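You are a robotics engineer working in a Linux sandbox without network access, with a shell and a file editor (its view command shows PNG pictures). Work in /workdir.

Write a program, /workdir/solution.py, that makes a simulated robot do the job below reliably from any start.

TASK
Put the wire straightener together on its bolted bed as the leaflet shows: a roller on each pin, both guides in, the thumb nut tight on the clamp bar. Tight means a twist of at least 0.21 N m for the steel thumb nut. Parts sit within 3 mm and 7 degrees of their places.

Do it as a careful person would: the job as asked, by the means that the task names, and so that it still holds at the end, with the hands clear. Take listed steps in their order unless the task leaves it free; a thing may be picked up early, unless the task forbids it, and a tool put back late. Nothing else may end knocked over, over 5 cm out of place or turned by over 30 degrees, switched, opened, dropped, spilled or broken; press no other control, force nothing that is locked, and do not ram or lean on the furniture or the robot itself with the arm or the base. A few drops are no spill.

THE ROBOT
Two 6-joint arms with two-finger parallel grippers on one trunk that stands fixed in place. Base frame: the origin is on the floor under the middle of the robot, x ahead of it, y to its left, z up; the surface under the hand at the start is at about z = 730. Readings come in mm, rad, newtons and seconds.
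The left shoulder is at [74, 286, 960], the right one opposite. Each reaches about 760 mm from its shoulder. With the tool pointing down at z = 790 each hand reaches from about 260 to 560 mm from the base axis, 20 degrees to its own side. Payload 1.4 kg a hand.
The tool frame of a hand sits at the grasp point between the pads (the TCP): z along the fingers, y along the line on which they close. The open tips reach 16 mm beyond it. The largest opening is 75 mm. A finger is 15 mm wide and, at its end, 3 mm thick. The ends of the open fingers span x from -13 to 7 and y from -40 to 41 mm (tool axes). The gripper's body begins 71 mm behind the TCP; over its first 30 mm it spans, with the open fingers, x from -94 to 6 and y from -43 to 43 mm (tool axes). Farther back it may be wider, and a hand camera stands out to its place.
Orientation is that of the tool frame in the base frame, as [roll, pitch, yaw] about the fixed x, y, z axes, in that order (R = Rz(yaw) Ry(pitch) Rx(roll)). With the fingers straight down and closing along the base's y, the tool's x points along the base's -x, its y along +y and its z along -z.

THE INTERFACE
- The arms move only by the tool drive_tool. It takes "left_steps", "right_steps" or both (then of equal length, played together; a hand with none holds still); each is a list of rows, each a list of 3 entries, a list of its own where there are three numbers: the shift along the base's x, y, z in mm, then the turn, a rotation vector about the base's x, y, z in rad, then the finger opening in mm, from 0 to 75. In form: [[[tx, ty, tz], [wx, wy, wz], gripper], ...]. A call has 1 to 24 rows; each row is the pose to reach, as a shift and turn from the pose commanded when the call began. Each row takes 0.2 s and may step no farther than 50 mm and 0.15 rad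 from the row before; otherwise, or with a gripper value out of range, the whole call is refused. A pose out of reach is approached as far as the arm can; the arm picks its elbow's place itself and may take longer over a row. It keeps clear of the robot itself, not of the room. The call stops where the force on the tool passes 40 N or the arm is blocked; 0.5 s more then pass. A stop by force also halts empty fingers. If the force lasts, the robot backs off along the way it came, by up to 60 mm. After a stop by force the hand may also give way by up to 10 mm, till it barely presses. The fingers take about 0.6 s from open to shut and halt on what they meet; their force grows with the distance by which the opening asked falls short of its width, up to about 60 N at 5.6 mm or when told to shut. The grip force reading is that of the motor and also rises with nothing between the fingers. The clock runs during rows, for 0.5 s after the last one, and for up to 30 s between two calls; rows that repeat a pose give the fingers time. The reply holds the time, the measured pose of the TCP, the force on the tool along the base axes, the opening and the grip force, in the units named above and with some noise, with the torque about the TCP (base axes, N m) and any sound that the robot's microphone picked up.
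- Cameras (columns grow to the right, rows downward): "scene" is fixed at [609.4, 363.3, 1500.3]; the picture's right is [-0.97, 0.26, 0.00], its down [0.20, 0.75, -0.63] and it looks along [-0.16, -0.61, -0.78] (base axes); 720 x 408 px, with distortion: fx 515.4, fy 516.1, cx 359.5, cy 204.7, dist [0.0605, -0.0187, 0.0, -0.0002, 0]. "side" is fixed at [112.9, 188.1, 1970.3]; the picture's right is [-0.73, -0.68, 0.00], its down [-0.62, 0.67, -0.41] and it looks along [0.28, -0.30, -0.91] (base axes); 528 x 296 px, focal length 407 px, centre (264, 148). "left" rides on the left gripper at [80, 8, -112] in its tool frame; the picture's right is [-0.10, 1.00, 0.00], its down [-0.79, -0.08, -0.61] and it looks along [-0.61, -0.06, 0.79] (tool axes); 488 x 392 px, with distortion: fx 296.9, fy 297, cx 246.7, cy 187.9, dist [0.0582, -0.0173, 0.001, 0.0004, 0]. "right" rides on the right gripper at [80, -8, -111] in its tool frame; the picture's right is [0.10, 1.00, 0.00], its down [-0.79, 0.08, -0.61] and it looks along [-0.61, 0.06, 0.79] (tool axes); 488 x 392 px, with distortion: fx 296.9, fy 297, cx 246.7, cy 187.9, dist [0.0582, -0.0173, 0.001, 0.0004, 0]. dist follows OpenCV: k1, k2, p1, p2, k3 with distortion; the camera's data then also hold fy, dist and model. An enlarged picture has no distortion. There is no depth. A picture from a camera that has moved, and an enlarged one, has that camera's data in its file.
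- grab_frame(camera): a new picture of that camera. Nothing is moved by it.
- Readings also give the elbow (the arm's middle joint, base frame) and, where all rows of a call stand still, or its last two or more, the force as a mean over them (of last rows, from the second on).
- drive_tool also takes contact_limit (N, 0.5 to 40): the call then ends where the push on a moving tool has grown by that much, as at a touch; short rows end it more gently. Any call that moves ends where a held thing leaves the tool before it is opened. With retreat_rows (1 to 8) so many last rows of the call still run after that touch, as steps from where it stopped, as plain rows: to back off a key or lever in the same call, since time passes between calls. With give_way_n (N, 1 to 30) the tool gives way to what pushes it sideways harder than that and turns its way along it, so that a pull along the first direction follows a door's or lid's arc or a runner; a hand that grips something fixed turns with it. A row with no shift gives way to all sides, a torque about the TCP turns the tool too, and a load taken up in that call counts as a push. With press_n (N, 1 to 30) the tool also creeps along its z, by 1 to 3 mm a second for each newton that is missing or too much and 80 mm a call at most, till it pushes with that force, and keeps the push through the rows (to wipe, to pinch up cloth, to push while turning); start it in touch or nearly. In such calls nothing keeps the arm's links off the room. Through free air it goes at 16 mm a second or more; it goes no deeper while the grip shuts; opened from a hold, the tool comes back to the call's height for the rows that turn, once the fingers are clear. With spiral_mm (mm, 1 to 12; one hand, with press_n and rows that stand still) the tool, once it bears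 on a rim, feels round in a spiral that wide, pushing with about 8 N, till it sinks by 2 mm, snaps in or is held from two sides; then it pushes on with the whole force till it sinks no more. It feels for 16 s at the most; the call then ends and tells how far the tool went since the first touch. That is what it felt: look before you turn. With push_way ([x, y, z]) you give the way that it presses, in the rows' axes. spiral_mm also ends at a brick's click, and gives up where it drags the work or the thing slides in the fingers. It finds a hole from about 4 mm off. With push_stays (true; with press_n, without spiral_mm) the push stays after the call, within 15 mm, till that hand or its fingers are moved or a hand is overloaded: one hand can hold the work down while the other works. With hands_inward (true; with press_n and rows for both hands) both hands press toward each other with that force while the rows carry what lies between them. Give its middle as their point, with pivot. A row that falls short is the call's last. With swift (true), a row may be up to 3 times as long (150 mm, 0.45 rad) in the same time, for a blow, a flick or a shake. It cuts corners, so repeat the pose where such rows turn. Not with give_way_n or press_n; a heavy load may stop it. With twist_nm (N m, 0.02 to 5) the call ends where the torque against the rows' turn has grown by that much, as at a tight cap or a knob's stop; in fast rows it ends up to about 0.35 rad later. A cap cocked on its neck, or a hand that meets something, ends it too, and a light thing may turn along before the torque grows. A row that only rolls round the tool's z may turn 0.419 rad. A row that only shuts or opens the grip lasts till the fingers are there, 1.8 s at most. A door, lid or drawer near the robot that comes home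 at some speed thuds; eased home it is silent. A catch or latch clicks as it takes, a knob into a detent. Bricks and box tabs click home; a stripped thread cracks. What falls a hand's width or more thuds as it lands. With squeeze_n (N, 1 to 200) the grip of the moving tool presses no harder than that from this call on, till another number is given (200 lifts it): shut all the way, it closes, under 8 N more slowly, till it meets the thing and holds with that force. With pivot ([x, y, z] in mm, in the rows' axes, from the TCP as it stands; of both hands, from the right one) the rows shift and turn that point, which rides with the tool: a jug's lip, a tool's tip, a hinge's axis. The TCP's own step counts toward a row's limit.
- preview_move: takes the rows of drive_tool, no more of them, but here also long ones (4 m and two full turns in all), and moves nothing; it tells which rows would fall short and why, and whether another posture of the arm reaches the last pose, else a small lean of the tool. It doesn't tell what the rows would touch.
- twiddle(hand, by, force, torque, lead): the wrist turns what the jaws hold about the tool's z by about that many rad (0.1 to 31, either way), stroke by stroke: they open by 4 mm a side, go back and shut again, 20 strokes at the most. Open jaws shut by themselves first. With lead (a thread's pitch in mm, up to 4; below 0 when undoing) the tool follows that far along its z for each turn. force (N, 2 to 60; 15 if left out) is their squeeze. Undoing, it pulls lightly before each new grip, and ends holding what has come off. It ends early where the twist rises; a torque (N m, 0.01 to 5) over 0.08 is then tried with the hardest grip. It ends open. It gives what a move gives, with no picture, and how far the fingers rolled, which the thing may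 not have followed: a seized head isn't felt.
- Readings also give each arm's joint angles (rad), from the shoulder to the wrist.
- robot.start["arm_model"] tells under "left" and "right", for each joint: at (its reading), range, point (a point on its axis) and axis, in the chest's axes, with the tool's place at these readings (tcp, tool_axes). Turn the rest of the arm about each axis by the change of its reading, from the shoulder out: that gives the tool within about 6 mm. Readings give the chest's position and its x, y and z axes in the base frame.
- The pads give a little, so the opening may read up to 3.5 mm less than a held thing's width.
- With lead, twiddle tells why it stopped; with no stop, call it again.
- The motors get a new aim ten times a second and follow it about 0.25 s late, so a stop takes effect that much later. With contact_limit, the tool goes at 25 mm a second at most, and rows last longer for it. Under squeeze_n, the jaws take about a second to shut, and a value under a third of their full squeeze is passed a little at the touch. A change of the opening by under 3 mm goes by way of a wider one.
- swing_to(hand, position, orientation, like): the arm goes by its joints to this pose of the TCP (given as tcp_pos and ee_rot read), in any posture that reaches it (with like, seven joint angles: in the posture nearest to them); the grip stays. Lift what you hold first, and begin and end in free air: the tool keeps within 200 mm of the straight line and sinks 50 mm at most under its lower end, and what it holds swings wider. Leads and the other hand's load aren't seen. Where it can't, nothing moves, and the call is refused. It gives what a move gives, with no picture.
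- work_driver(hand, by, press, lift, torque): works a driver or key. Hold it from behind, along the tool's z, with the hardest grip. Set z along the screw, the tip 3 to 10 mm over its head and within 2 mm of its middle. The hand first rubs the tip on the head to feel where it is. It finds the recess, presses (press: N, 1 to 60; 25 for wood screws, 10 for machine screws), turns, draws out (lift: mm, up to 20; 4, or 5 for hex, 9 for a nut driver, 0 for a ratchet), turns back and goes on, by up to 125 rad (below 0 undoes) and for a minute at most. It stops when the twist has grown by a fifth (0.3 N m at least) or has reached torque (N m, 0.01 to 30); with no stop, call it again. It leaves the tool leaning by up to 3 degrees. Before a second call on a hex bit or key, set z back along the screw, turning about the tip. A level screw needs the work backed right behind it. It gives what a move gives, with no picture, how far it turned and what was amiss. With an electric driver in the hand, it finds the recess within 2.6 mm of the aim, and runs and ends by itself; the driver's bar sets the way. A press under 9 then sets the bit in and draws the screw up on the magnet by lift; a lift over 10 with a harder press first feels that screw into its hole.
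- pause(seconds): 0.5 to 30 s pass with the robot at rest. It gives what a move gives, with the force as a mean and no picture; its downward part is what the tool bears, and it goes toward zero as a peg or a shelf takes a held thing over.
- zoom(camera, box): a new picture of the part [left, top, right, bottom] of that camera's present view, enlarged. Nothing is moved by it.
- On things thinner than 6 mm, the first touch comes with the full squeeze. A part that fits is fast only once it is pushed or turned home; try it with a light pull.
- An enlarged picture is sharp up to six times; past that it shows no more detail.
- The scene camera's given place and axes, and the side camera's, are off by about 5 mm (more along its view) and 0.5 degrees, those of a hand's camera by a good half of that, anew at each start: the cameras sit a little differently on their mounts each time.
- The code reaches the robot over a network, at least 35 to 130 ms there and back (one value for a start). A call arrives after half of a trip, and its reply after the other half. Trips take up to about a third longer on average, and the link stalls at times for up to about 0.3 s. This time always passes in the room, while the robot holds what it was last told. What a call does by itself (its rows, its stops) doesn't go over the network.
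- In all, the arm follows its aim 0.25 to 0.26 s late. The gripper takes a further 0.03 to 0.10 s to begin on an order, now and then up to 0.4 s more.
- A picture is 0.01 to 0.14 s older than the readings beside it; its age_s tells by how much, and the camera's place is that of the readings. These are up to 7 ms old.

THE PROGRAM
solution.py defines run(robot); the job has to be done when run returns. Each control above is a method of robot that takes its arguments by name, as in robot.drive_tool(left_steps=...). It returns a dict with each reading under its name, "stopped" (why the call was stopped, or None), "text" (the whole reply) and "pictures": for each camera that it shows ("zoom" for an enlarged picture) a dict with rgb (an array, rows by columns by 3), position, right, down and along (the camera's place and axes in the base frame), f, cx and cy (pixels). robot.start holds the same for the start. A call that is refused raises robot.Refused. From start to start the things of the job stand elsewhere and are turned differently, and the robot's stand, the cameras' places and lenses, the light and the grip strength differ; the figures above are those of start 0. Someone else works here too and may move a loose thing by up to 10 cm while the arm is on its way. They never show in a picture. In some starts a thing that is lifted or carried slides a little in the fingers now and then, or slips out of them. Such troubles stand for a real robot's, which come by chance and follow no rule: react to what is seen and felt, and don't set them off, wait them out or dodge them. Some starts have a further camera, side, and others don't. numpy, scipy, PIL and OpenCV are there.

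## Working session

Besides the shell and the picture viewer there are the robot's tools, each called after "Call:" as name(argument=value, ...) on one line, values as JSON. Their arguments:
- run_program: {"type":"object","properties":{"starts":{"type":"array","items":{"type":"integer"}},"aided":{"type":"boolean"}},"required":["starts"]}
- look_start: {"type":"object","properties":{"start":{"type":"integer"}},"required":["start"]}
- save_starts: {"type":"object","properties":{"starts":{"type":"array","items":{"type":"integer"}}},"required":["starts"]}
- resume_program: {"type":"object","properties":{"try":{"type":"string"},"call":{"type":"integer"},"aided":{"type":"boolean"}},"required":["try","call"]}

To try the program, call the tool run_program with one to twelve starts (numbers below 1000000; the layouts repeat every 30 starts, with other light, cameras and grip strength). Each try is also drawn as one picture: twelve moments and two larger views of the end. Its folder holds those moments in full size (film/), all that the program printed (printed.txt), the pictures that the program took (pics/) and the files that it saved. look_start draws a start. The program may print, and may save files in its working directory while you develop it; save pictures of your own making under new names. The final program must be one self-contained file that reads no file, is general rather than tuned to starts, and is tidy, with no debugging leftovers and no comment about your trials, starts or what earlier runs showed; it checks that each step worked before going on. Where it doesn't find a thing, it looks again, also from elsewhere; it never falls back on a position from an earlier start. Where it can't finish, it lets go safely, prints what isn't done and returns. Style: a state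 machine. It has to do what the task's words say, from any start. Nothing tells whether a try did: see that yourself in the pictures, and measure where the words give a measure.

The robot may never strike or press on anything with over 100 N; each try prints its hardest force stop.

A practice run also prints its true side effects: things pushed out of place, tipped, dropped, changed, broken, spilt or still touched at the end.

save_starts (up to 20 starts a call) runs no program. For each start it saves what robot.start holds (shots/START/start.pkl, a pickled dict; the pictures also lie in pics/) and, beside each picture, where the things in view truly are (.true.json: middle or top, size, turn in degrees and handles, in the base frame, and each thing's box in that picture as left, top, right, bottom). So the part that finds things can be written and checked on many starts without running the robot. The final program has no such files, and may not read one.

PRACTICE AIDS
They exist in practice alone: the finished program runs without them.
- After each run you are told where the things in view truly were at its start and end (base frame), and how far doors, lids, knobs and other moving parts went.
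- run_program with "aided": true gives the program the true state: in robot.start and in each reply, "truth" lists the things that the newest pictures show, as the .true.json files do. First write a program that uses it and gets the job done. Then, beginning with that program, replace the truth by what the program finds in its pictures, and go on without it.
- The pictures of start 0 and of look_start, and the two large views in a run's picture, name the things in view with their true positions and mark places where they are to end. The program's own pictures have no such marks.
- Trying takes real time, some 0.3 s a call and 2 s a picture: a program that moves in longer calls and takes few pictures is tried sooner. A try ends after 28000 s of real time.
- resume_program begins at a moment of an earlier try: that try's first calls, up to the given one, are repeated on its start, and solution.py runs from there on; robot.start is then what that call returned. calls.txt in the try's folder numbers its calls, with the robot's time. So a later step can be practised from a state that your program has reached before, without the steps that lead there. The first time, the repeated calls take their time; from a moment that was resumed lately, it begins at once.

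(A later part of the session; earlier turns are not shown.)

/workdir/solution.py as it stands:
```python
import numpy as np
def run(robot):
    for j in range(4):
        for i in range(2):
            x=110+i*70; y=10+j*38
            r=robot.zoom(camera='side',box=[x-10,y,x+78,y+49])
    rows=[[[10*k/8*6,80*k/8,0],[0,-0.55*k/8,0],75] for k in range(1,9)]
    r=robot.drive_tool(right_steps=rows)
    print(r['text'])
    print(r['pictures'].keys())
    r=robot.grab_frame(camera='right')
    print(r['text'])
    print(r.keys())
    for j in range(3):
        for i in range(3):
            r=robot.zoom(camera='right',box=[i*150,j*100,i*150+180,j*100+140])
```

```bash
cd /workdir; python3 -c "
import cv2,numpy as np,glob,pickle,json
ims=[]
for s in range(20):
    d=pickle.load(open(f'shots/{s}/start.pkl','rb'))
    p=d['pictures']
    print(s,{k:(v['rgb'].shape[:2],round(v['f'])) for k,v in p.items()},p['scene']['position'],d['left_tcp_pos'],d['right_tcp_pos'],d['chest position'])
    im=cv2.resize(p['scene']['rgb'][:,:,::-1],(640,363)).copy()
    cv2.putText(im,str(s),(5,25),0,1,(0,255,255),2)
    ims.append(im)
cv2.imwrite('/tmp/a.png',np.vstack([np.hstack(ims[3*j:3*j+3]) for j in range(3)]))
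cv2.imwrite('/tmp/b.png',np.vstack([np.hstack(ims[9+3*j:9+3*j+3]) for j in range(3)]))
"
```

```text
0 {'scene': ((408, 720), 515), 'right': ((392, 488), 297), 'left': ((392, 488), 297), 'side': ((296, 528), 407)} [ 609.4  363.3 1500.3] [272.0, 38.8, 966.6] [280.0, -182.3, 1017.3] [0.1, 0.1, 960.1]
1 {'scene': ((408, 720), 539), 'right': ((392, 488), 297), 'left': ((392, 488), 297), 'side': ((296, 528), 407)} [ 819.   629.5 1797.7] [261.4, 83.2, 1003.3] [295.5, -157.1, 1030.0] [0.0, 0.0, 960.1]
2 {'scene': ((408, 720), 474), 'right': ((392, 488), 297), 'left': ((392, 488), 297), 'side': ((296, 528), 407)} [ 624.1  475.  1509.5] [272.3, 38.0, 966.1] [341.7, -319.0, 965.9] [0.1, -0.1, 959.9]
3 {'scene': ((408, 720), 498), 'right': ((392, 488), 297), 'left': ((392, 488), 297), 'side': ((296, 528), 407)} [ 755.2  544.7 1361.3] [323.1, 90.9, 966.3] [362.0, -273.1, 966.2] [0.0, -0.1, 959.9]
4 {'scene': ((408, 720), 512), 'right': ((392, 488), 297), 'left': ((392, 488), 297), 'side': ((296, 528), 407)} [ 305.4  561.  1377.9] [272.4, -17.3, 967.2] [341.5, -399.2, 966.4] [-0.0, -0.0, 959.9]
5 {'scene': ((408, 720), 429), 'right': ((392, 488), 297), 'left': ((392, 488), 297), 'side': ((296, 528), 384)} [ 963.6  -79.2 1601.4] [324.4, 87.1, 966.4] [339.9, -200.8, 966.2] [-0.2, -0.1, 959.9]
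6 {'scene': ((408, 720), 425), 'right': ((392, 488), 297), 'left': ((392, 488), 297), 'side': ((296, 528), 379)} [ 556.8  580.9 1496.7] [269.8, 52.0, 993.0] [323.6, -226.9, 965.9] [-0.1, 0.1, 960.0]
7 {'scene': ((408, 720), 432), 'right': ((392, 488), 297), 'left': ((392, 488), 297), 'side': ((296, 528), 407)} [ 838.9  417.3 1459.1] [268.0, 51.5, 966.5] [339.9, -291.8, 966.7] [0.0, 0.1, 960.0]
8 {'scene': ((408, 720), 511), 'right': ((392, 488), 297), 'left': ((392, 488), 297), 'side': ((296, 528), 404)} [ 735.2  525.6 1387.8] [266.7, 57.9, 966.4] [314.4, -239.8, 995.7] [-0.1, 0.1, 960.1]
9 {'scene': ((408, 720), 457), 'right': ((392, 488), 297), 'left': ((392, 488), 297), 'side': ((296, 528), 327)} [ 309.6  692.5 1514.7] [290.9, 168.2, 1006.9] [265.1, -68.6, 1005.9] [0.2, -0.0, 960.2]
10 {'scene': ((408, 720), 482), 'right': ((392, 488), 297), 'left': ((392, 488), 297), 'side': ((296, 528), 407)} [ 871.9  376.7 1386.8] [273.7, 19.8, 991.0] [300.6, -257.0, 966.0] [-0.0, -0.0, 959.9]
11 {'scene': ((408, 720), 430), 'right': ((392, 488), 297), 'left': ((392, 488), 297), 'side': ((296, 528), 407)} [ 653.5  489.8 1481.8] [273.5, 26.2, 966.5] [284.6, -274.0, 965.8] [0.1, -0.0, 960.0]
12 {'scene': ((408, 720), 539), 'right': ((392, 488), 297), 'left': ((392, 488), 297), 'side': ((296, 528), 407)} [ 916.3  874.2 1507.6] [322.0, 95.6, 966.2] [347.0, -189.4, 966.2] [-0.0, -0.0, 960.0]
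13 {'scene': ((408, 720), 511), 'right': ((392, 488), 297), 'left': ((392, 488), 297), 'side': ((296, 528), 316)} [ 882.6  379.6 1438.2] [314.7, 111.1, 966.7] [335.3, -211.1, 966.1] [-0.2, -0.1, 959.9]
14 {'scene': ((408, 720), 532), 'right': ((392, 488), 297), 'left': ((392, 488), 297), 'side': ((296, 528), 303)} [ 149.7  439.1 1671.6] [295.1, 401.1, 986.6] [320.6, -231.1, 966.1] [-0.1, 0.0, 959.8]
15 {'scene': ((408, 720), 387), 'right': ((392, 488), 297), 'left': ((392, 488), 297), 'side': ((296, 528), 407)} [ 548.6  401.3 1619.6] [262.3, 77.4, 998.0] [337.7, -205.5, 966.3] [-0.0, -0.1, 959.9]
16 {'scene': ((408, 720), 476), 'right': ((392, 488), 297), 'left': ((392, 488), 297), 'side': ((296, 528), 332)} [ 669.3  462.2 1431. ] [323.5, 83.7, 966.6] [319.1, -233.6, 965.9] [0.1, 0.0, 959.9]
17 {'scene': ((408, 720), 429), 'right': ((392, 488), 297), 'left': ((392, 488), 297), 'side': ((296, 528), 266)} [ 822.2  287.4 1491.2] [273.7, 23.7, 966.4] [306.2, -250.5, 1023.4] [0.0, -0.1, 960.0]
18 {'scene': ((408, 720), 496), 'right': ((392, 488), 297), 'left': ((392, 488), 297), 'side': ((296, 528), 407)} [ 621.1  486.3 1459.9] [266.9, 57.3, 966.7] [360.4, -229.2, 966.1] [-0.0, -0.0, 960.1]
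19 {'scene': ((408, 720), 428), 'right': ((392, 488), 297), 'left': ((392, 488), 297), 'side': ((296, 528), 407)} [ 815.7  338.5 1534.7] [269.5, 55.5, 965.7] [314.1, -239.7, 966.1] [-0.1, 0.1, 959.8]
```

View /tmp/a.png

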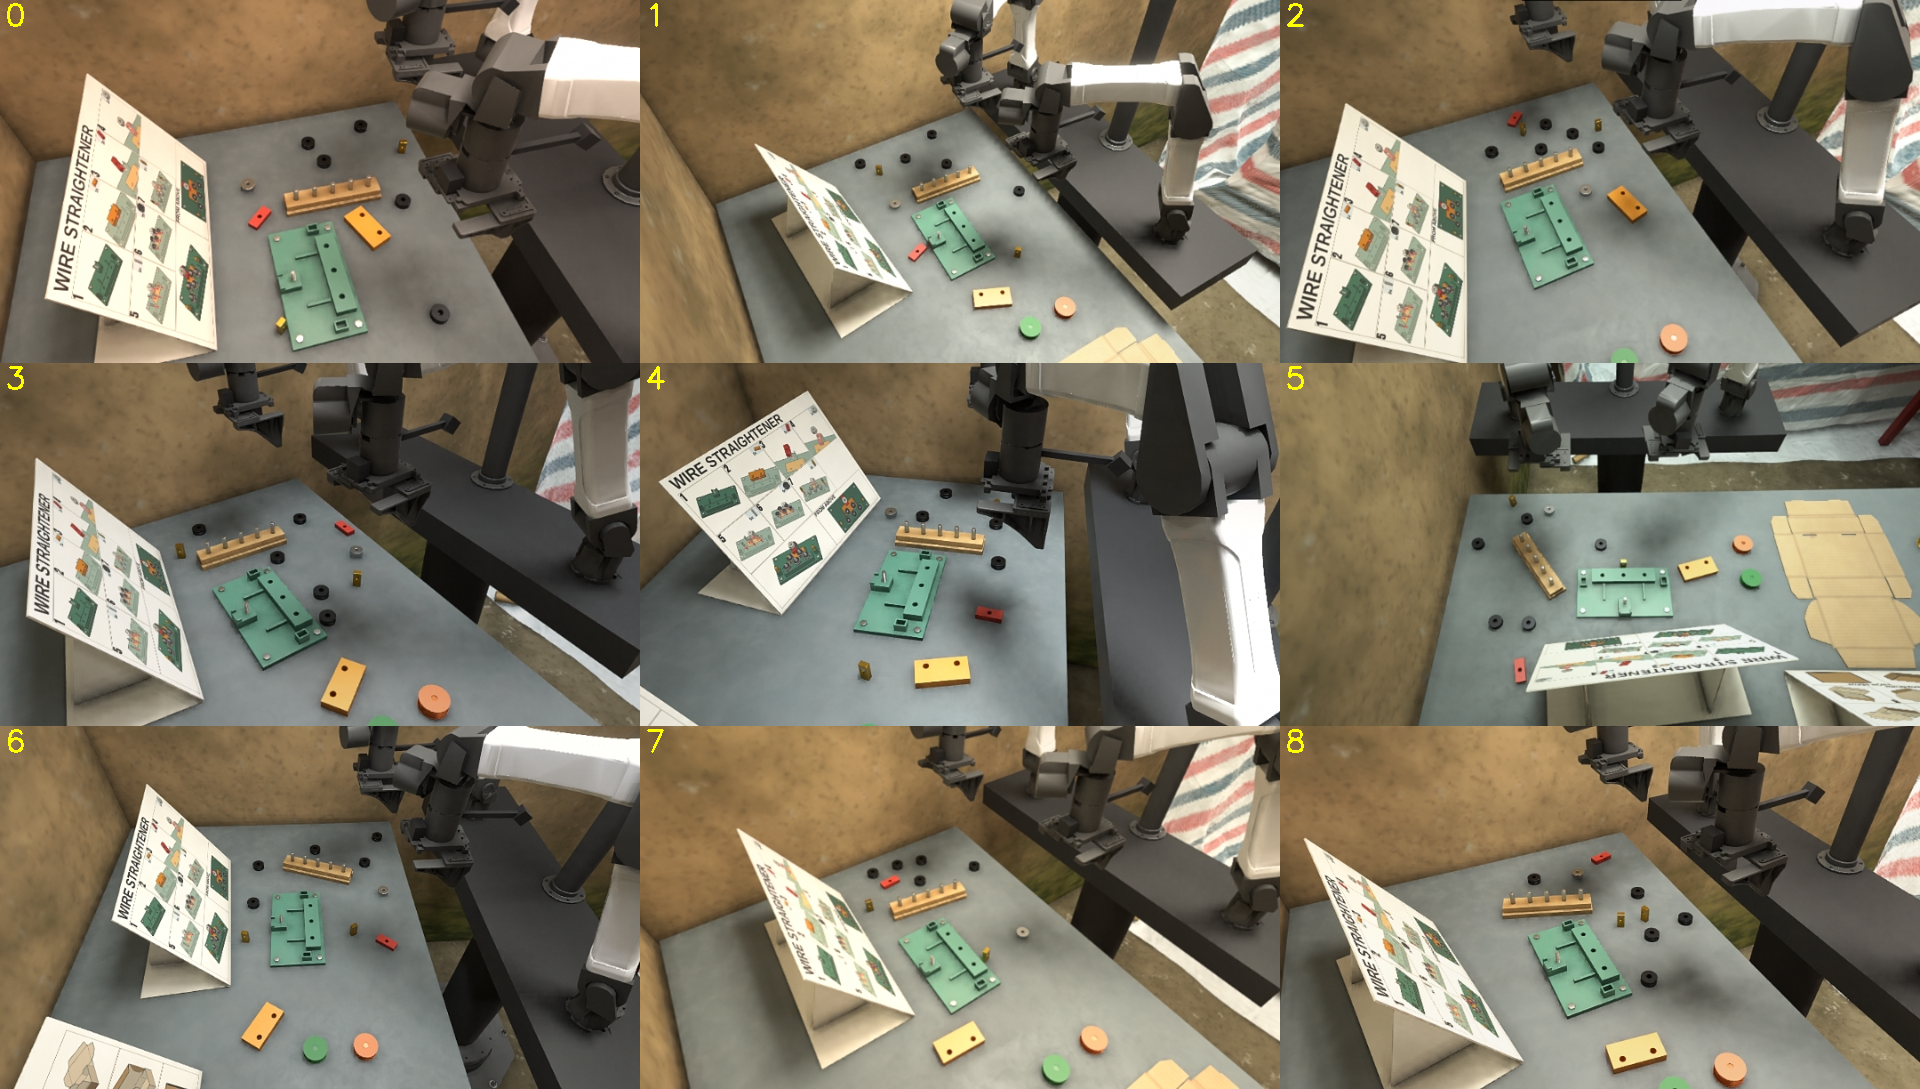

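View /tmp/b.png

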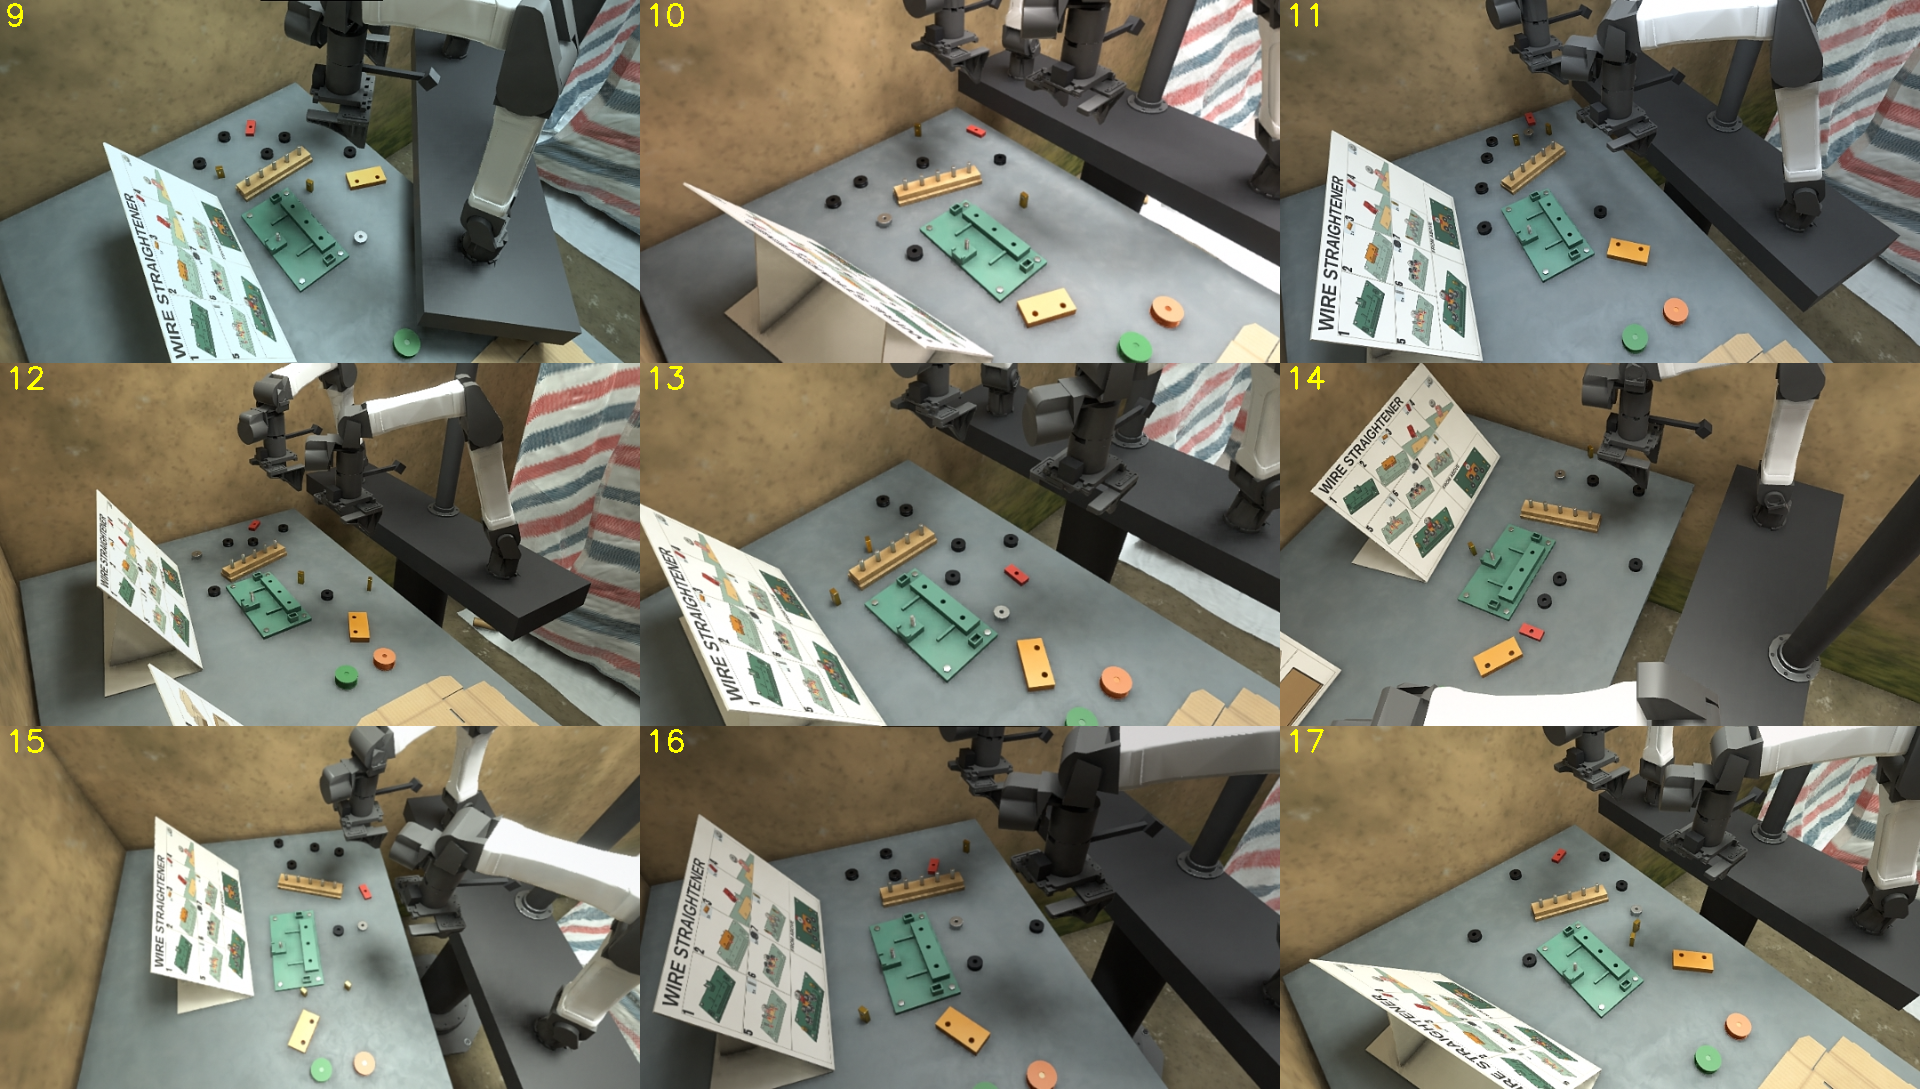

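```bash
cd /workdir; cat > /tmp/st.py <<'E'
import cv2,numpy as np,glob,pickle,json
for s in list(range(20)):
    T=[]
    for f in glob.glob(f'shots/{s}/pics/*.true.json'):
        for t in json.load(open(f))['things']:
            if not any(t['name']==u['name'] and t['centre']==u['centre'] for u in T): T.append(t)
    out=[]
    for n,k in (('slide block','B'),('clamp bar','C'),('steel thumb nut','N'),('pin rack','K'),('wire guide','G'),('grooved roller','R')):
        out.append(k+' '+' '.join('(%d,%d%s)'%(t['centre'][0],t['centre'][1],(',%d'%t['yaw']) if k in 'BCKG' else '') for t in T if t['name']==n))
    print(s,' '.join(out), set(t['name'] for t in T)-{'slide block','clamp bar','steel thumb nut','pin rack','wire guide','grooved roller','axle pin'}, set(t['foot_top_z'][0] for t in T))
    if s==0: S=set()
    S|=set((t['name'],tuple(t['size'])) for t in T)
print(S)
E
python3 /tmp/st.py; python3 -c "import scipy,cv2,numpy;print(scipy.__version__,cv2.__version__,numpy.__version__)"; python3 -c "import matplotlib" ; python3 -c "import numba"; which gcc g++
```

```text
0 B (392,-102,-67) C (593,-180,-46) N (603,-267) K (438,-193,-91) G (249,-284,70) (595,54,-50) R (326,96) (299,-147) (429,-295) (316,-381) (450,-358) set() {730.0, 742.0}
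1 B (475,188,-25) C (572,-20,113) N (556,-193) K (397,-184,-94) G (545,-327,50) (351,116,-140) R (332,-396) (225,-59) (580,-390) (452,-342) (354,-258) set() {730.0, 742.0}
2 B (325,-9,-78) C (466,-390,137) N (394,-84) K (464,-186,-90) G (277,-263,-95) (462,-331,-43) R (307,-199) (398,-336) (441,-255) (347,-273) (557,-298) set() {730.0, 742.0}
3 B (490,196,35) C (235,-166,4) N (267,-74) K (476,-224,-93) G (600,-278,-119) (326,8,48) R (431,57) (425,-154) (532,-350) (306,-259) (403,-7) set() {730.0, 742.0}
4 B (407,108,15) C (344,-33,-95) N (621,-323) K (479,-234,-90) G (531,133,-103) (368,-380,149) R (342,-182) (361,-322) (320,-460) (505,-435) (542,-324) set() {730.0, 742.0}
5 B (510,170,-74) C (755,-255,100) N (318,-219) K (492,-238,-56) G (292,-322,59) (499,-19,-1) R (346,-279) (648,-247) (433,-75) (643,-325) (426,-401) set() {730.0, 742.0}
6 B (645,238,-123) C (351,41,51) N (330,-128) K (506,-222,-110) G (696,14,78) (429,6,118) R (677,-251) (684,-105) (364,-250) (508,-314) (309,-366) set() {730.0, 742.0}
7 B (656,154,175) C (555,-328,-86) N (376,16) K (507,-205,-100) G (492,23,111) (643,-268,-96) R (437,-360) (485,-286) (325,-252) (504,-380) (578,-386) set() {730.0, 742.0}
8 B (509,157,172) C (317,-395,-76) N (403,-350) K  G (388,-139,65) (331,-134,22) R (344,-79) (302,-221) (251,-94) (508,-376) (410,26) {'copper reel'} {730.0, 742.0}
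9 B (267,68,-158) C (586,-67,-173) N (270,237) K (490,81,-43) G (399,115,-115) (621,102,109) R (648,-26) (523,19) (684,72) (489,-45) (312,-14) set() {730.0, 742.0}
10 B (484,156,156) C (203,-315,9) N (574,-202) K (422,-210,-109) G (319,-43,176) (326,-410,37) R (244,-187) (580,-91) (625,-324) (394,-303) (545,-343) set() {730.0, 742.0}
11 B (339,132,-46) C (320,-421,-12) N (354,-359) K (402,-221,-71) G (300,-335,-165) (401,-340,78) R (588,-102) (549,-225) (460,-382) (497,-324) (331,1) set() {730.0, 742.0}
12 B (375,178,58) C (378,-401,133) N (598,-320) K (470,-198,-78) G (400,-55,37) (258,64,-44) R (493,-343) (426,-308) (373,35) (306,-336) (618,-132) set() {730.0, 742.0}
13 B (506,179,-128) C (370,26,-5) N (467,69) K (515,-190,-93) G (535,-250,-29) (667,-180,-2) R (393,-119) (397,-290) (302,-46) (415,-355) (467,-61) set() {730.0, 742.0}
1.16.1 4.12.0 2.3.5Traceback (most recent call last):
  File "/tmp/st.py", line 10, in <module>
    print(s,' '.join(out), set(t['name'] for t in T)-{'slide block','clamp bar','steel thumb nut','pin rack','wire guide','grooved roller','axle pin'}, set(t['foot_top_z'][0] for t in T))
                                                                                                                                                        ~~~^^^^^^^^^^^^^^^^^^^^^^^^^^^^^^^
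  File "/tmp/st.py", line 10, in <genexpr>
    print(s,' '.join(out), set(t['name'] for t in T)-{'slide block','clamp bar','steel thumb nut','pin rack','wire guide','grooved roller','axle pin'}, set(t['foot_top_z'][0] for t in T))
                                                                                                                                                            ~^^^^^^^^^^^^^^
KeyError: 'foot_top_z'
Traceback (most recent call last):
  File "<string>", line 1, in <module>
    import matplotlib
ModuleNotFoundError: No module named 'matplotlib'
Traceback (most recent call last):
  File "<string>", line 1, in <module>
    import numba
ModuleNotFoundError: No module named 'numba'
which: no gcc in (/usr/local/sbin:/usr/local/bin:/usr/sbin:/usr/bin:/sbin:/bin)
which: no g++ in (/usr/local/sbin:/usr/local/bin:/usr/sbin:/usr/bin:/sbin:/bin)
```

```bash
cd /workdir; sed -i "s/set(t\['foot_top_z'\]\[0\] for t in T)/''/; s/list(range(20))/[0,14,15,16,17,18,19]/" /tmp/st.py; python3 /tmp/st.py; cat > /tmp/ortho.py <<'E'
import cv2,numpy as np,pickle,json,sys
def proj(c,P):
    d=P-np.array(c['position']); x=d@np.array(c['right']);y=d@np.array(c['down']);z=d@np.array(c['along'])
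    x=x/z;y=y/z
    if 'dist' in c:
        k1,k2,p1,p2,k3=c['dist'];r2=x*x+y*y;g=1+k1*r2+k2*r2*r2
        x,y=x*g+2*p1*x*y+p2*(r2+2*x*x),y*g+p1*(r2+2*y*y)+2*p2*x*y
    return np.stack([c['cx']+c['f']*x,c['cy']+c.get('fy',c['f'])*y],-1)
ims=[]
for s in [0,4,5,6,9,14,18,19]:
    c=pickle.load(open(f'shots/{s}/start.pkl','rb'))['pictures']['scene']
    X,Y=np.meshgrid(np.arange(850,100,-2.),np.arange(450,-550,-2.),indexing='ij')
    uv=proj(c,np.stack([X,Y,X*0+735],-1)).astype('f4')
    im=cv2.remap(c['rgb'][:,:,::-1].copy(),uv[...,0],uv[...,1],1)
    for x in range(200,850,100): cv2.line(im,(0,(850-x)//2),(10,(850-x)//2),(0,255,255)); cv2.putText(im,str(x),(10,(850-x)//2),0,.4,(0,255,255))
    for y in range(-500,450,100): cv2.putText(im,str(y),((450-y)//2-10,370),0,.4,(0,255,255))
    cv2.putText(im,str(s),(50,25),0,1,(0,255,255),2)
    ims.append(im)
cv2.imwrite('/tmp/a.png',np.vstack([np.hstack(ims[4*j:4*j+4]) for j in range(2)]))
E
python3 /tmp/ortho.py
```

```text
0 B (392,-102,-67) C (593,-180,-46) N (603,-267) K (438,-193,-91) G (249,-284,70) (595,54,-50) R (326,96) (299,-147) (429,-295) (316,-381) (450,-358) set() 
14 B (482,175,-127) C (446,99,91) N (590,-333) K  G (671,-30,-121) (548,-438,50) R (455,23) (378,-368) (303,-148) (502,-352) (449,-42) {'brown reel box right front ear'} Traceback (most recent call last):
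  File "/tmp/st.py", line 12, in <module>
    S|=set((t['name'],tuple(t['size'])) for t in T)
       ~~~^^^^^^^^^^^^^^^^^^^^^^^^^^^^^^^^^^^^^^^^^
  File "/tmp/st.py", line 12, in <genexpr>
    S|=set((t['name'],tuple(t['size'])) for t in T)
                            ~^^^^^^^^
KeyError: 'size'
```

View /tmp/a.png

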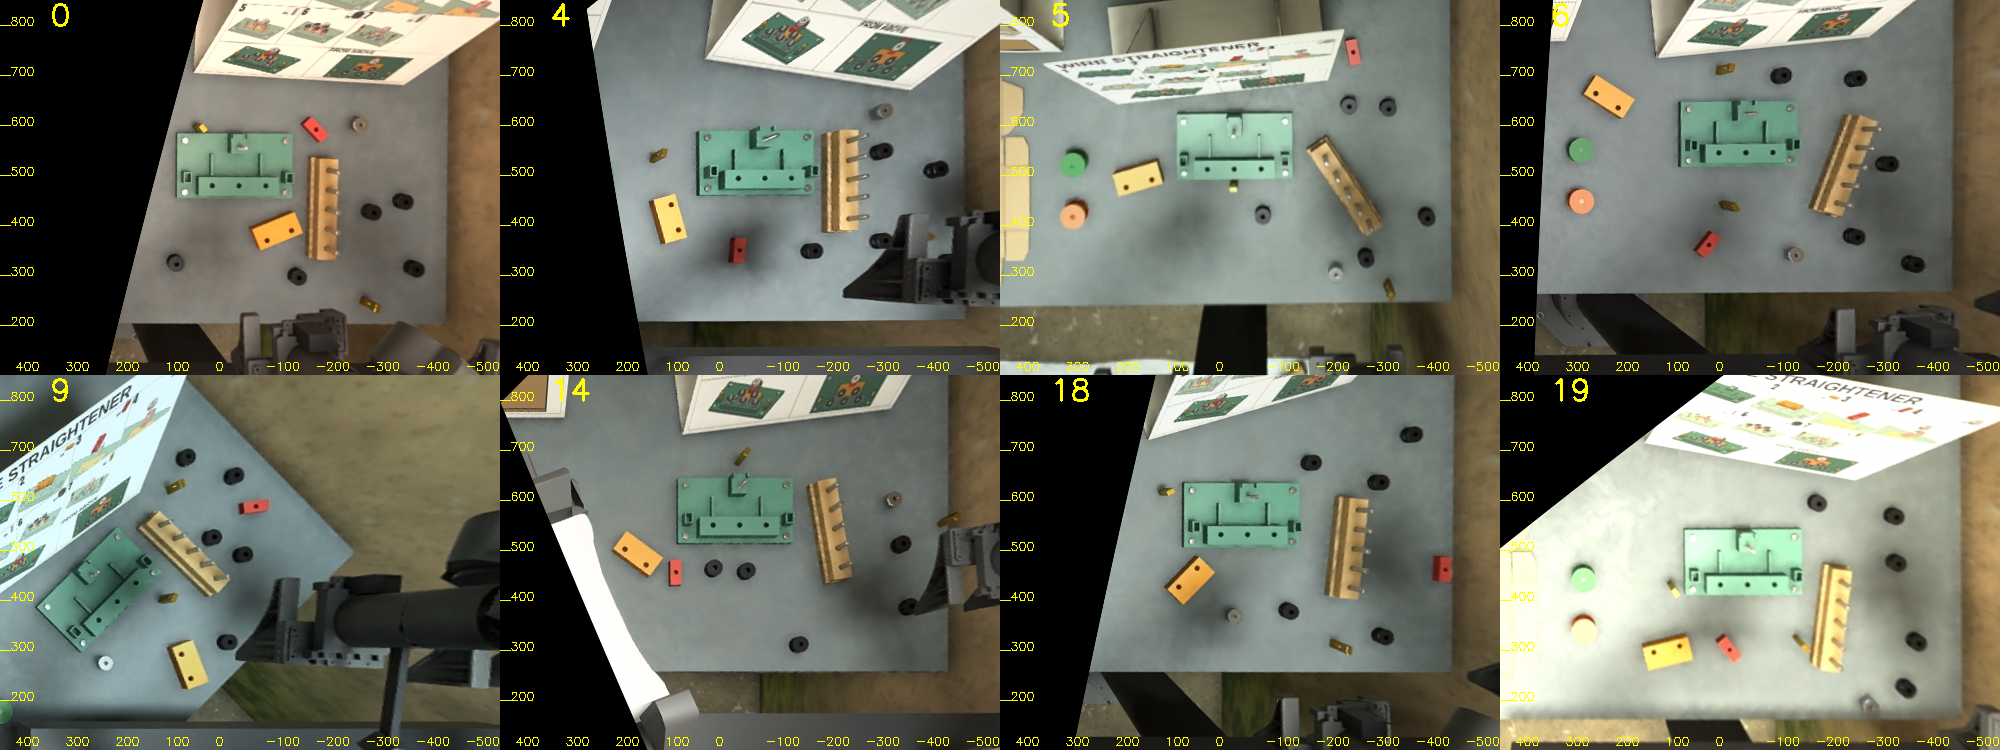

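```bash
mkdir -p /workdir/dev && cd /workdir/dev; cat > kin0.py <<'E'
import numpy as np,pickle
from scipy.spatial.transform import Rotation as Rot
np.set_printoptions(precision=3,suppress=True)
for s in (0,5,9):
    d=pickle.load(open(f'../shots/{s}/start.pkl','rb'))
    for h in ('left','right'):
        m=d['arm_model'][h]
        P=np.array(m['point']);A=np.array(m['axis']);tcp=np.array(m['tcp']);T=np.array(m['tool_axes'])
        # to zero pose
        q0=np.array([0,0,0,np.pi/2,np.pi/2,np.pi/2,0]);dq=q0-np.array(m['at'])
        R=np.eye(3);t=np.zeros(3);Pn=[];An=[]
        for i in range(7):
            Pn.append(R@P[i]+t);An.append(R@A[i])
            r=Rot.from_rotvec(A[i]*dq[i]).as_matrix()
            t=R@(P[i]-r@P[i])+t;R=R@r
        print(s,h,np.array(Pn).round(1).tolist(),np.array(An).round(3).tolist(),R@tcp+t,(R@T.T).round(3).tolist())
        c=d['pictures'][h];Rt=Rot.from_euler('xyz',d[h+'_ee_rot']).as_matrix()
        print('  cam',Rt.T@(c['position']-np.array(d[h+'_tcp_pos'])),(Rt.T@np.array([c['right'],c['down'],c['along']]).T).T.round(3).tolist(),c['f'],c['cx'],c['cy'],c.get('dist'))
E
python3 kin0.py
```

```text
0 left [[60.0, 300.0, -40.9], [79.9, 300.0, 0.0], [79.9, 300.0, 0.0], [80.0, 299.9, 264.0], [325.0, 300.0, 324.0], [364.5, 300.1, 250.0], [325.0, 300.0, 214.7]] [[0.0, 0.0, -1.0], [-0.0, 1.0, 0.0], [0.0, 0.0, 0.0], [-0.0, 1.0, 0.0], [-0.0, 1.0, -0.0], [1.0, 0.0, 0.0], [-0.0, 0.0, 1.0]] [280.978 299.96   83.772] [[-1.0, -0.0, 0.0], [-0.0, 1.0, -0.0], [-0.0, -0.0, -1.0]]
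  cam [  79.089    7.775 -110.409] [[-0.096, 0.995, -0.0], [-0.787, -0.076, -0.612], [-0.61, -0.058, 0.791]] 296.9 246.7 187.9 [ 0.058 -0.017  0.001  0.     0.   ]
0 right [[60.0, -300.0, -40.9], [80.0, -300.0, 0.0], [80.0, -300.0, 0.0], [80.0, -300.0, 264.0], [324.9, -300.0, 324.0], [364.5, -300.0, 250.0], [325.0, -300.0, 214.7]] [[0.0, 0.0, 1.0], [-0.0, 1.0, 0.0], [0.0, 0.0, 0.0], [-0.0, 1.0, 0.0], [-0.0, 1.0, 0.0], [-1.0, -0.0, 0.0], [-0.0, -0.0, -1.0]] [ 281.01  -300.028   83.679] [[-1.0, 0.0, -0.0], [0.0, 1.0, -0.0], [0.0, -0.0, -1.0]]
  cam [  79.248   -8.186 -110.795] [[0.1, 0.995, -0.001], [-0.787, 0.078, -0.612], [-0.609, 0.062, 0.791]] 296.9 246.7 187.9 [ 0.058 -0.017  0.001  0.     0.   ]
5 left [[60.0, 300.0, -40.9], [80.0, 300.0, 0.0], [80.0, 300.0, 0.0], [80.0, 299.9, 264.0], [325.0, 300.0, 324.0], [364.5, 299.9, 250.0], [325.0, 300.0, 214.7]] [[0.0, 0.0, -1.0], [0.0, 1.0, 0.0], [0.0, 0.0, 0.0], [0.0, 1.0, 0.0], [0.0, 1.0, 0.0], [1.0, -0.0, 0.0], [-0.0, -0.0, 1.0]] [281.054 300.011  83.706] [[-1.0, 0.0, 0.0], [0.0, 1.0, 0.0], [-0.0, 0.0, -1.0]]
  cam [  79.181    7.595 -110.694] [[-0.097, 0.995, 0.002], [-0.787, -0.076, -0.612], [-0.609, -0.061, 0.791]] 296.9 246.7 187.9 [ 0.058 -0.017  0.001  0.     0.   ]
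5 right [[60.0, -300.0, -40.9], [80.0, -300.0, 0.0], [80.0, -300.0, 0.0], [80.0, -300.0, 264.0], [325.0, -300.0, 324.0], [364.5, -300.0, 250.1], [325.0, -300.0, 214.7]] [[0.0, 0.0, 1.0], [0.0, 1.0, 0.0], [0.0, 0.0, 0.0], [0.0, 1.0, -0.0], [0.0, 1.0, 0.0], [-1.0, -0.0, 0.0], [-0.0, -0.0, -1.0]] [ 280.956 -299.992   83.677] [[-1.0, 0.0, -0.0], [0.0, 1.0, -0.0], [0.0, -0.0, -1.0]]
  cam [  79.567   -7.973 -111.53 ] [[0.097, 0.995, 0.002], [-0.787, 0.078, -0.612], [-0.609, 0.057, 0.791]] 296.9 246.7 187.9 [ 0.058 -0.017  0.001  0.     0.   ]
9 left [[60.0, 300.0, -40.9], [80.0, 300.0, 0.0], [80.0, 300.0, 0.0], [79.9, 300.0, 263.9], [325.0, 299.9, 324.0], [364.5, 300.1, 250.0], [325.0, 300.0, 214.7]] [[0.0, 0.0, -1.0], [-0.0, 1.0, 0.0], [0.0, 0.0, 0.0], [-0.0, 1.0, 0.0], [-0.0, 1.0, 0.0], [1.0, 0.0, 0.0], [-0.0, -0.0, 1.0]] [280.995 299.998  83.649] [[-1.0, -0.0, 0.0], [-0.0, 1.0, 0.0], [-0.0, 0.0, -1.0]]
  cam [  81.076    7.871 -110.722] [[-0.098, 0.995, 0.0], [-0.787, -0.077, -0.612], [-0.609, -0.06, 0.791]] 296.9 246.7 187.9 [ 0.058 -0.017  0.001  0.     0.   ]
9 right [[60.0, -300.0, -40.9], [80.0, -300.0, 0.0], [80.0, -300.0, 0.0], [79.9, -300.0, 264.0], [325.0, -300.0, 324.0], [364.5, -300.0, 250.0], [325.0, -299.9, 214.7]] [[0.0, 0.0, 1.0], [-0.0, 1.0, 0.0], [0.0, 0.0, 0.0], [-0.0, 1.0, -0.0], [-0.0, 1.0, 0.0], [-1.0, -0.0, -0.0], [-0.0, 0.0, -1.0]] [ 281.071 -299.983   83.707] [[-1.0, 0.0, -0.0], [0.0, 1.0, 0.0], [-0.0, 0.0, -1.0]]
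  cam [  80.752   -7.355 -111.248] [[0.097, 0.995, 0.001], [-0.787, 0.077, -0.612], [-0.609, 0.059, 0.791]] 296.9 246.7 187.9 [ 0.058 -0.017  0.001  0.     0.   ]
```

```bash
cd /workdir/dev; cat > base.py <<'E'
import numpy as np, cv2, pickle
from scipy.spatial.transform import Rotation as Rot
np.set_printoptions(precision=2,suppress=True,linewidth=160)
def rv(v): return Rot.from_rotvec(v).as_matrix()
def rlog(R): return Rot.from_matrix(R).as_rotvec()
def rz(a): return rv([0,0,a])
def toolR(az,tilt):
    """fingers lean by tilt toward azimuth az; closing level"""
    return rz(az)@rv([0,-tilt,0])@np.diag([-1.,1,-1])
SH={'left':np.array([60,300,960.]),'right':np.array([60,-300,960.])}
def ik(hand,p,R):
    w6=p-166.3*R[:,2]-44*R[:,0]-SH[hand]
    yaw=np.arctan2(w6[1],w6[0]);Rl=rz(-yaw)@R;z=Rl[:,2]
    pitch=np.arctan2(z[0],-z[2]);q6=np.arcsin(z[1])
    u=np.array([np.cos(pitch),0,np.sin(pitch)]);v=np.cross(z,-u)
    roll=np.arctan2(Rl[:,0]@v,-Rl[:,0]@u)
    r=np.hypot(w6[0],w6[1])-20-74*np.sin(pitch);h=w6[2]+74*np.cos(pitch)
    d=np.hypot(r,h);L2=np.hypot(245,60)
    c=np.clip((d*d-264**2-L2**2)/(2*264*L2),-1,1);bend=np.arccos(c)
    a1=np.arctan2(h,r)+np.arctan2(L2*np.sin(bend),264+L2*c)
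    a2=a1-bend-np.arctan2(60,245)
    q2=np.pi/2-a1;q4=np.pi/2+q2+a2*0+(a1-a2-np.pi/2)-q2
    return dict(yaw=yaw,q2=q2,q4=q4,q5=np.pi/2+a2-pitch,q6=q6,roll=roll,d=d)
class Bot:
    def __init__(s,robot):
        s.robot=robot;s.r=robot.start;s.g={h:robot.start[h+'_opening'] for h in SH};s.g={h:min(75,v) for h,v in s.g.items()};s.log=[]
    def pose(s,h): return np.array(s.r[h+'_tcp_pos']),Rot.from_euler('xyz',s.r[h+'_ee_rot']).as_matrix()
    def rel(s,h,dp,dw,g=None,v=30,w=.1,hold=0,**k):
        if g is not None:s.g[h]=g
        dp=np.array(dp,float);dw=np.array(dw,float)
        n=int(max(1,np.ceil(max(np.linalg.norm(dp)/v,np.linalg.norm(dw)/w))))
        assert n+hold<=24,n
        rows=[[(dp*min(1,i/n)).tolist(),(dw*min(1,i/n)).tolist(),s.g[h]] for i in range(1,n+1+hold)]
        s.r=s.robot.drive_tool(**{h+'_steps':rows},**k)
        ex=[l for l in s.r['text'].split('\n') if not l.startswith(('left_','right_','time_s','chest','right joints','left joints'))]
        if ex or s.r['stopped']:print('  !',s.r['stopped'],ex)
        return s.r
    def go(s,h,p,R,g=None,it=1,**k):
        for i in range(it):
            p0,R0=s.pose(h);s.rel(h,p-p0,rlog(R@R0.T),g,**k)
        p0,R0=s.pose(h);print(h,'go',np.array(p),'err',p0-p,np.degrees(rlog(R0@R.T)),'F',s.r[h+'_wrist_force'],'q',s.r[h+'_joint angles'])
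    def pic(s,cam,box=None,tag=''):
        r=s.robot.grab_frame(camera=cam) if box is None else s.robot.zoom(camera=cam,box=[int(b) for b in box])
        c=list(r['pictures'].values())[0];s.log.append(dict(tag=tag,cam=cam,box=box,pic=c,truth=r.get('truth'),r={k:v for k,v in s.r.items() if k not in('pictures','truth')}))
        return c
    def save(s): pickle.dump(s.log,open('log.pkl','wb'))
def proj(c,P):
    d=np.asarray(P,float)-np.array(c['position']); x=d@np.array(c['right']);y=d@np.array(c['down']);z=d@np.array(c['along'])
    x=x/z;y=y/z
    if 'dist' in c:
        k1,k2,p1,p2,k3=c['dist'];r2=x*x+y*y;g=1+k1*r2+k2*r2*r2
        x,y=x*g+2*p1*x*y+p2*(r2+2*x*x),y*g+p1*(r2+2*y*y)+2*p2*x*y
    return np.stack([c['cx']+c['f']*x,c['cy']+c.get('fy',c['f'])*y],-1)
def boxat(c,P,zoom):
    H,W=c['rgb'].shape[:2];u,v=proj(c,P);w=W/zoom;h=H/zoom
    u=np.clip(u,w/2,W-w/2);v=np.clip(v,h/2,H-h/2)
    return [u-w/2,v-h/2,u+w/2,v+h/2]
E
cat > e1.py <<'E'
def run(robot):
    import os,time
    print(os.getcwd(),os.path.exists('/workdir/dev/base.py'))
    b=Bot(robot);D=np.radians
    sc=robot.start['pictures']['scene']
    b.go('left',np.array([250,380,1000.]),toolR(0,0))
    b.go('right',np.array([470,-170,900.]),toolR(D(20),D(20)),it=2)
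    p,R=b.pose('right')
    b.pic('scene',boxat(sc,p-60*R[:,2],2.2),'hand')
    b.pic('side',boxat(robot.start['pictures']['side'],p-60*R[:,2],3),'hand')
    b.go('right',np.array([560,-60,830.]),toolR(D(20),D(25)),it=2)
    c=b.pic('right',None,'bed')
    b.pic('right',boxat(c,[560,-30,750],3),'bed')
    b.pic('right',boxat(c,[480,-30,750],2),'bed')
    p,R=b.pose('right')
    b.pic('scene',boxat(sc,p-60*R[:,2],2.2),'hand')
    b.go('right',np.array([620,-200,900.]),toolR(D(0),D(45)),it=2)
    c=b.pic('right',None,'leaf')
    b.pic('right',boxat(c,[715,-290,780],2.2),'leaf')
    b.go('right',np.array([620,-80,900.]),toolR(D(10),D(45)),it=2)
    c=b.pic('right',None,'leaf')
    b.pic('right',boxat(c,[720,-60,780],2.2),'leaf')
    b.save()
E
cat base.py e1.py > ../solution.py; python3 -c "
from base import *
d=pickle.load(open('../shots/0/start.pkl','rb'))
for h in SH: print(ik(h,np.array(d[h+'_tcp_pos']),Rot.from_euler('xyz',d[h+'_ee_rot']).as_matrix()),d[h+'_joint angles'])
print(ik('right',np.array([330.9, -109.8, 1015.9]),Rot.from_euler('xyz',[-3.136, 0.489, -3.112]).as_matrix()),[0.686, 0.0, 0.0, 1.702, 1.044, 1.866, 0.597])
"
```

```text
{'yaw': np.float64(-0.7990643061795133), 'q2': np.float64(0.35537712487753126), 'q4': np.float64(1.456284220976321), 'q5': np.float64(1.321752263982541), 'q6': np.float64(0.005969966409870731), 'roll': np.float64(-0.788439274736875), 'd': np.float64(423.7622556796818)} [0.799, 0.356, 0.0, 1.457, 1.321, 1.578, 0.789]
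{'yaw': np.float64(0.4177884594552834), 'q2': np.float64(0.06830084948979476), 'q4': np.float64(1.606093751930934), 'q5': np.float64(1.4618226926216655), 'q6': np.float64(0.004854759283840767), 'roll': np.float64(0.4091989649372499), 'd': np.float64(400.5198372612285)} [0.417, 0.068, 0.0, 1.606, 1.461, 1.566, 0.408]
{'yaw': np.float64(0.686927483436357), 'q2': np.float64(0.001273247087079321), 'q4': np.float64(1.699784721043872), 'q5': np.float64(1.045156832358261), 'q6': np.float64(-0.29573211430752), 'roll': np.float64(0.5990756598441064), 'd': np.float64(384.83517531366675)} [0.686, 0.0, 0.0, 1.702, 1.044, 1.866, 0.597]
```

Call:
run_program(starts=[0])

```text
start 0: the program ran to its end; ended at 15 s after 19 calls; force stops 0; side effects: none; picture: runs/005_start0/film.png
truly, at the start (base frame, mm): slide block middle [392.0, -102.0, 738.0], turned -67.0 degrees; axle pin middle [362.0, -192.0, 763.0], turned -91.0 degrees; grooved roller middle [326.0, 96.0, 737.0], turned -173.0 degrees; axle pin middle [400.0, -193.0, 763.0], turned -91.0 degrees; grooved roller middle [299.0, -147.0, 737.0], turned 178.0 degrees; axle pin middle [438.0, -193.0, 763.0], turned -91.0 degrees; grooved roller middle [429.0, -295.0, 737.0], turned 151.0 degrees; axle pin middle [476.0, -194.0, 763.0], turned -91.0 degrees; grooved roller middle [316.0, -381.0, 737.0], turned -77.0 degrees; axle pin middle [514.0, -195.0, 763.0], turned -91.0 degrees; grooved roller middle [450.0, -358.0, 737.0], turned -98.0 degrees; wire guide middle [249.0, -284.0, 748.0], turned 70.0 degrees; wire guide middle [595.0, 54.0, 748.0], turned -50.0 degrees; clamp bar middle [593.0, -180.0, 736.0], turned -46.0 degrees; steel thumb nut middle [603.0, -267.0, 737.0], turned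 159.0 degrees; pin rack middle [438.0, -193.0, 743.0], turned -91.0 degrees
truly, at the end (base frame, mm): slide block middle [392.0, -102.0, 738.0], turned -67.0 degrees; axle pin middle [362.0, -192.0, 763.0], turned -91.0 degrees; grooved roller middle [326.0, 96.0, 737.0], turned -173.0 degrees; axle pin middle [400.0, -193.0, 763.0], turned -91.0 degrees; grooved roller middle [299.0, -147.0, 737.0], turned 178.0 degrees; axle pin middle [438.0, -193.0, 763.0], turned -91.0 degrees; grooved roller middle [429.0, -295.0, 737.0], turned 151.0 degrees; axle pin middle [476.0, -194.0, 763.0], turned -91.0 degrees; grooved roller middle [316.0, -381.0, 737.0], turned -77.0 degrees; axle pin middle [514.0, -195.0, 763.0], turned -91.0 degrees; grooved roller middle [450.0, -358.0, 737.0], turned -98.0 degrees; wire guide middle [249.0, -284.0, 748.0], turned 70.0 degrees; wire guide middle [595.0, 54.0, 748.0], turned -50.0 degrees; clamp bar middle [593.0, -180.0, 736.0], turned -46.0 degrees; steel thumb nut middle [603.0, -267.0, 737.0], turned 159.0 degrees; leaflet middle [790.0, -154.0, 863.0], turned -93.0 degrees
/workdir/runs/005_start0 True
left go [ 250.  380. 1000.] err [-0.3  0.6 -1.9] [ 0.32 -0.28  1.3 ] F [-2.2, -0.4, -0.7] q [-0.333, -0.098, 0.0, 1.847, 1.388, 1.574, -0.311]
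right go [ 470. -170.  900.] err [3.1 0.9 0.2] [ 0.24 -0.58  0.38] F [-1.7, -1.1, -0.6] q [0.305, 0.487, 0.0, 1.534, 0.763, 1.553, -0.047]
right go [560. -60. 830.] err [1.9 1.4 1.9] [ 0.13 -0.6   0.16] F [-4.0, -1.7, 0.2] q [0.454, 1.007, 0.0, 0.939, 0.752, 1.616, 0.093]
right go [ 620. -200.  900.] err [ 0.8 -1.3 -0.8] [ 0.15  0.02 -0.23] F [4.9, 0.9, -0.3] q [0.206, 0.691, 0.0, 1.37, 0.305, 1.717, 0.15]
right go [620. -80. 900.] err [-0.2  1.8  1.2] [0.05 0.09 0.13] F [-0.3, -1.2, 1.4] q [0.41, 0.838, 0.0, 1.107, 0.428, 1.735, 0.168]
```

```bash
cd /workdir; ls runs/*/ | tail -12
```

```text
pics
printed.txt
solution.py

runs/005_start0/:
calls.txt
film
film.png
log.pkl
pics
printed.txt
solution.py
```

```bash
cd /workdir/dev; cat > show.py <<'E'
import sys,pickle,cv2,numpy as np
def mosaic(ims,cols,out='/tmp/a.png',W=None):
    if W: ims=[cv2.resize(i,(W,int(i.shape[0]*W/i.shape[1])),interpolation=cv2.INTER_AREA if W<i.shape[1] else cv2.INTER_CUBIC) for i in ims]
    h=max(i.shape[0] for i in ims);w=max(i.shape[1] for i in ims)
    rows=(len(ims)+cols-1)//cols;M=np.zeros((rows*h,cols*w,3),'u1')
    for k,i in enumerate(ims): M[k//cols*h:k//cols*h+i.shape[0],k%cols*w:k%cols*w+i.shape[1]]=i
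    cv2.imwrite(out,M)
if __name__=='__main__':
    L=pickle.load(open(f'/workdir/runs/{sys.argv[1]}/log.pkl','rb'))
    idx=[int(i) for i in sys.argv[2].split(',')];ims=[]
    for i in idx:
        im=L[i]['pic']['rgb'][:,:,::-1]
        if L[i]['cam'] in('left','right'): im=im[::-1,::-1]
        im=im.copy();cv2.putText(im,str(i),(5,20),0,.7,(0,255,255),2);ims.append(im)
    mosaic(ims,int(sys.argv[3]),W=int(sys.argv[4]) if len(sys.argv)>4 else None)
E
python3 show.py 005_start0 0,1,5,2,3,4,7,8,9 3 640
```

```text
(no output)
```

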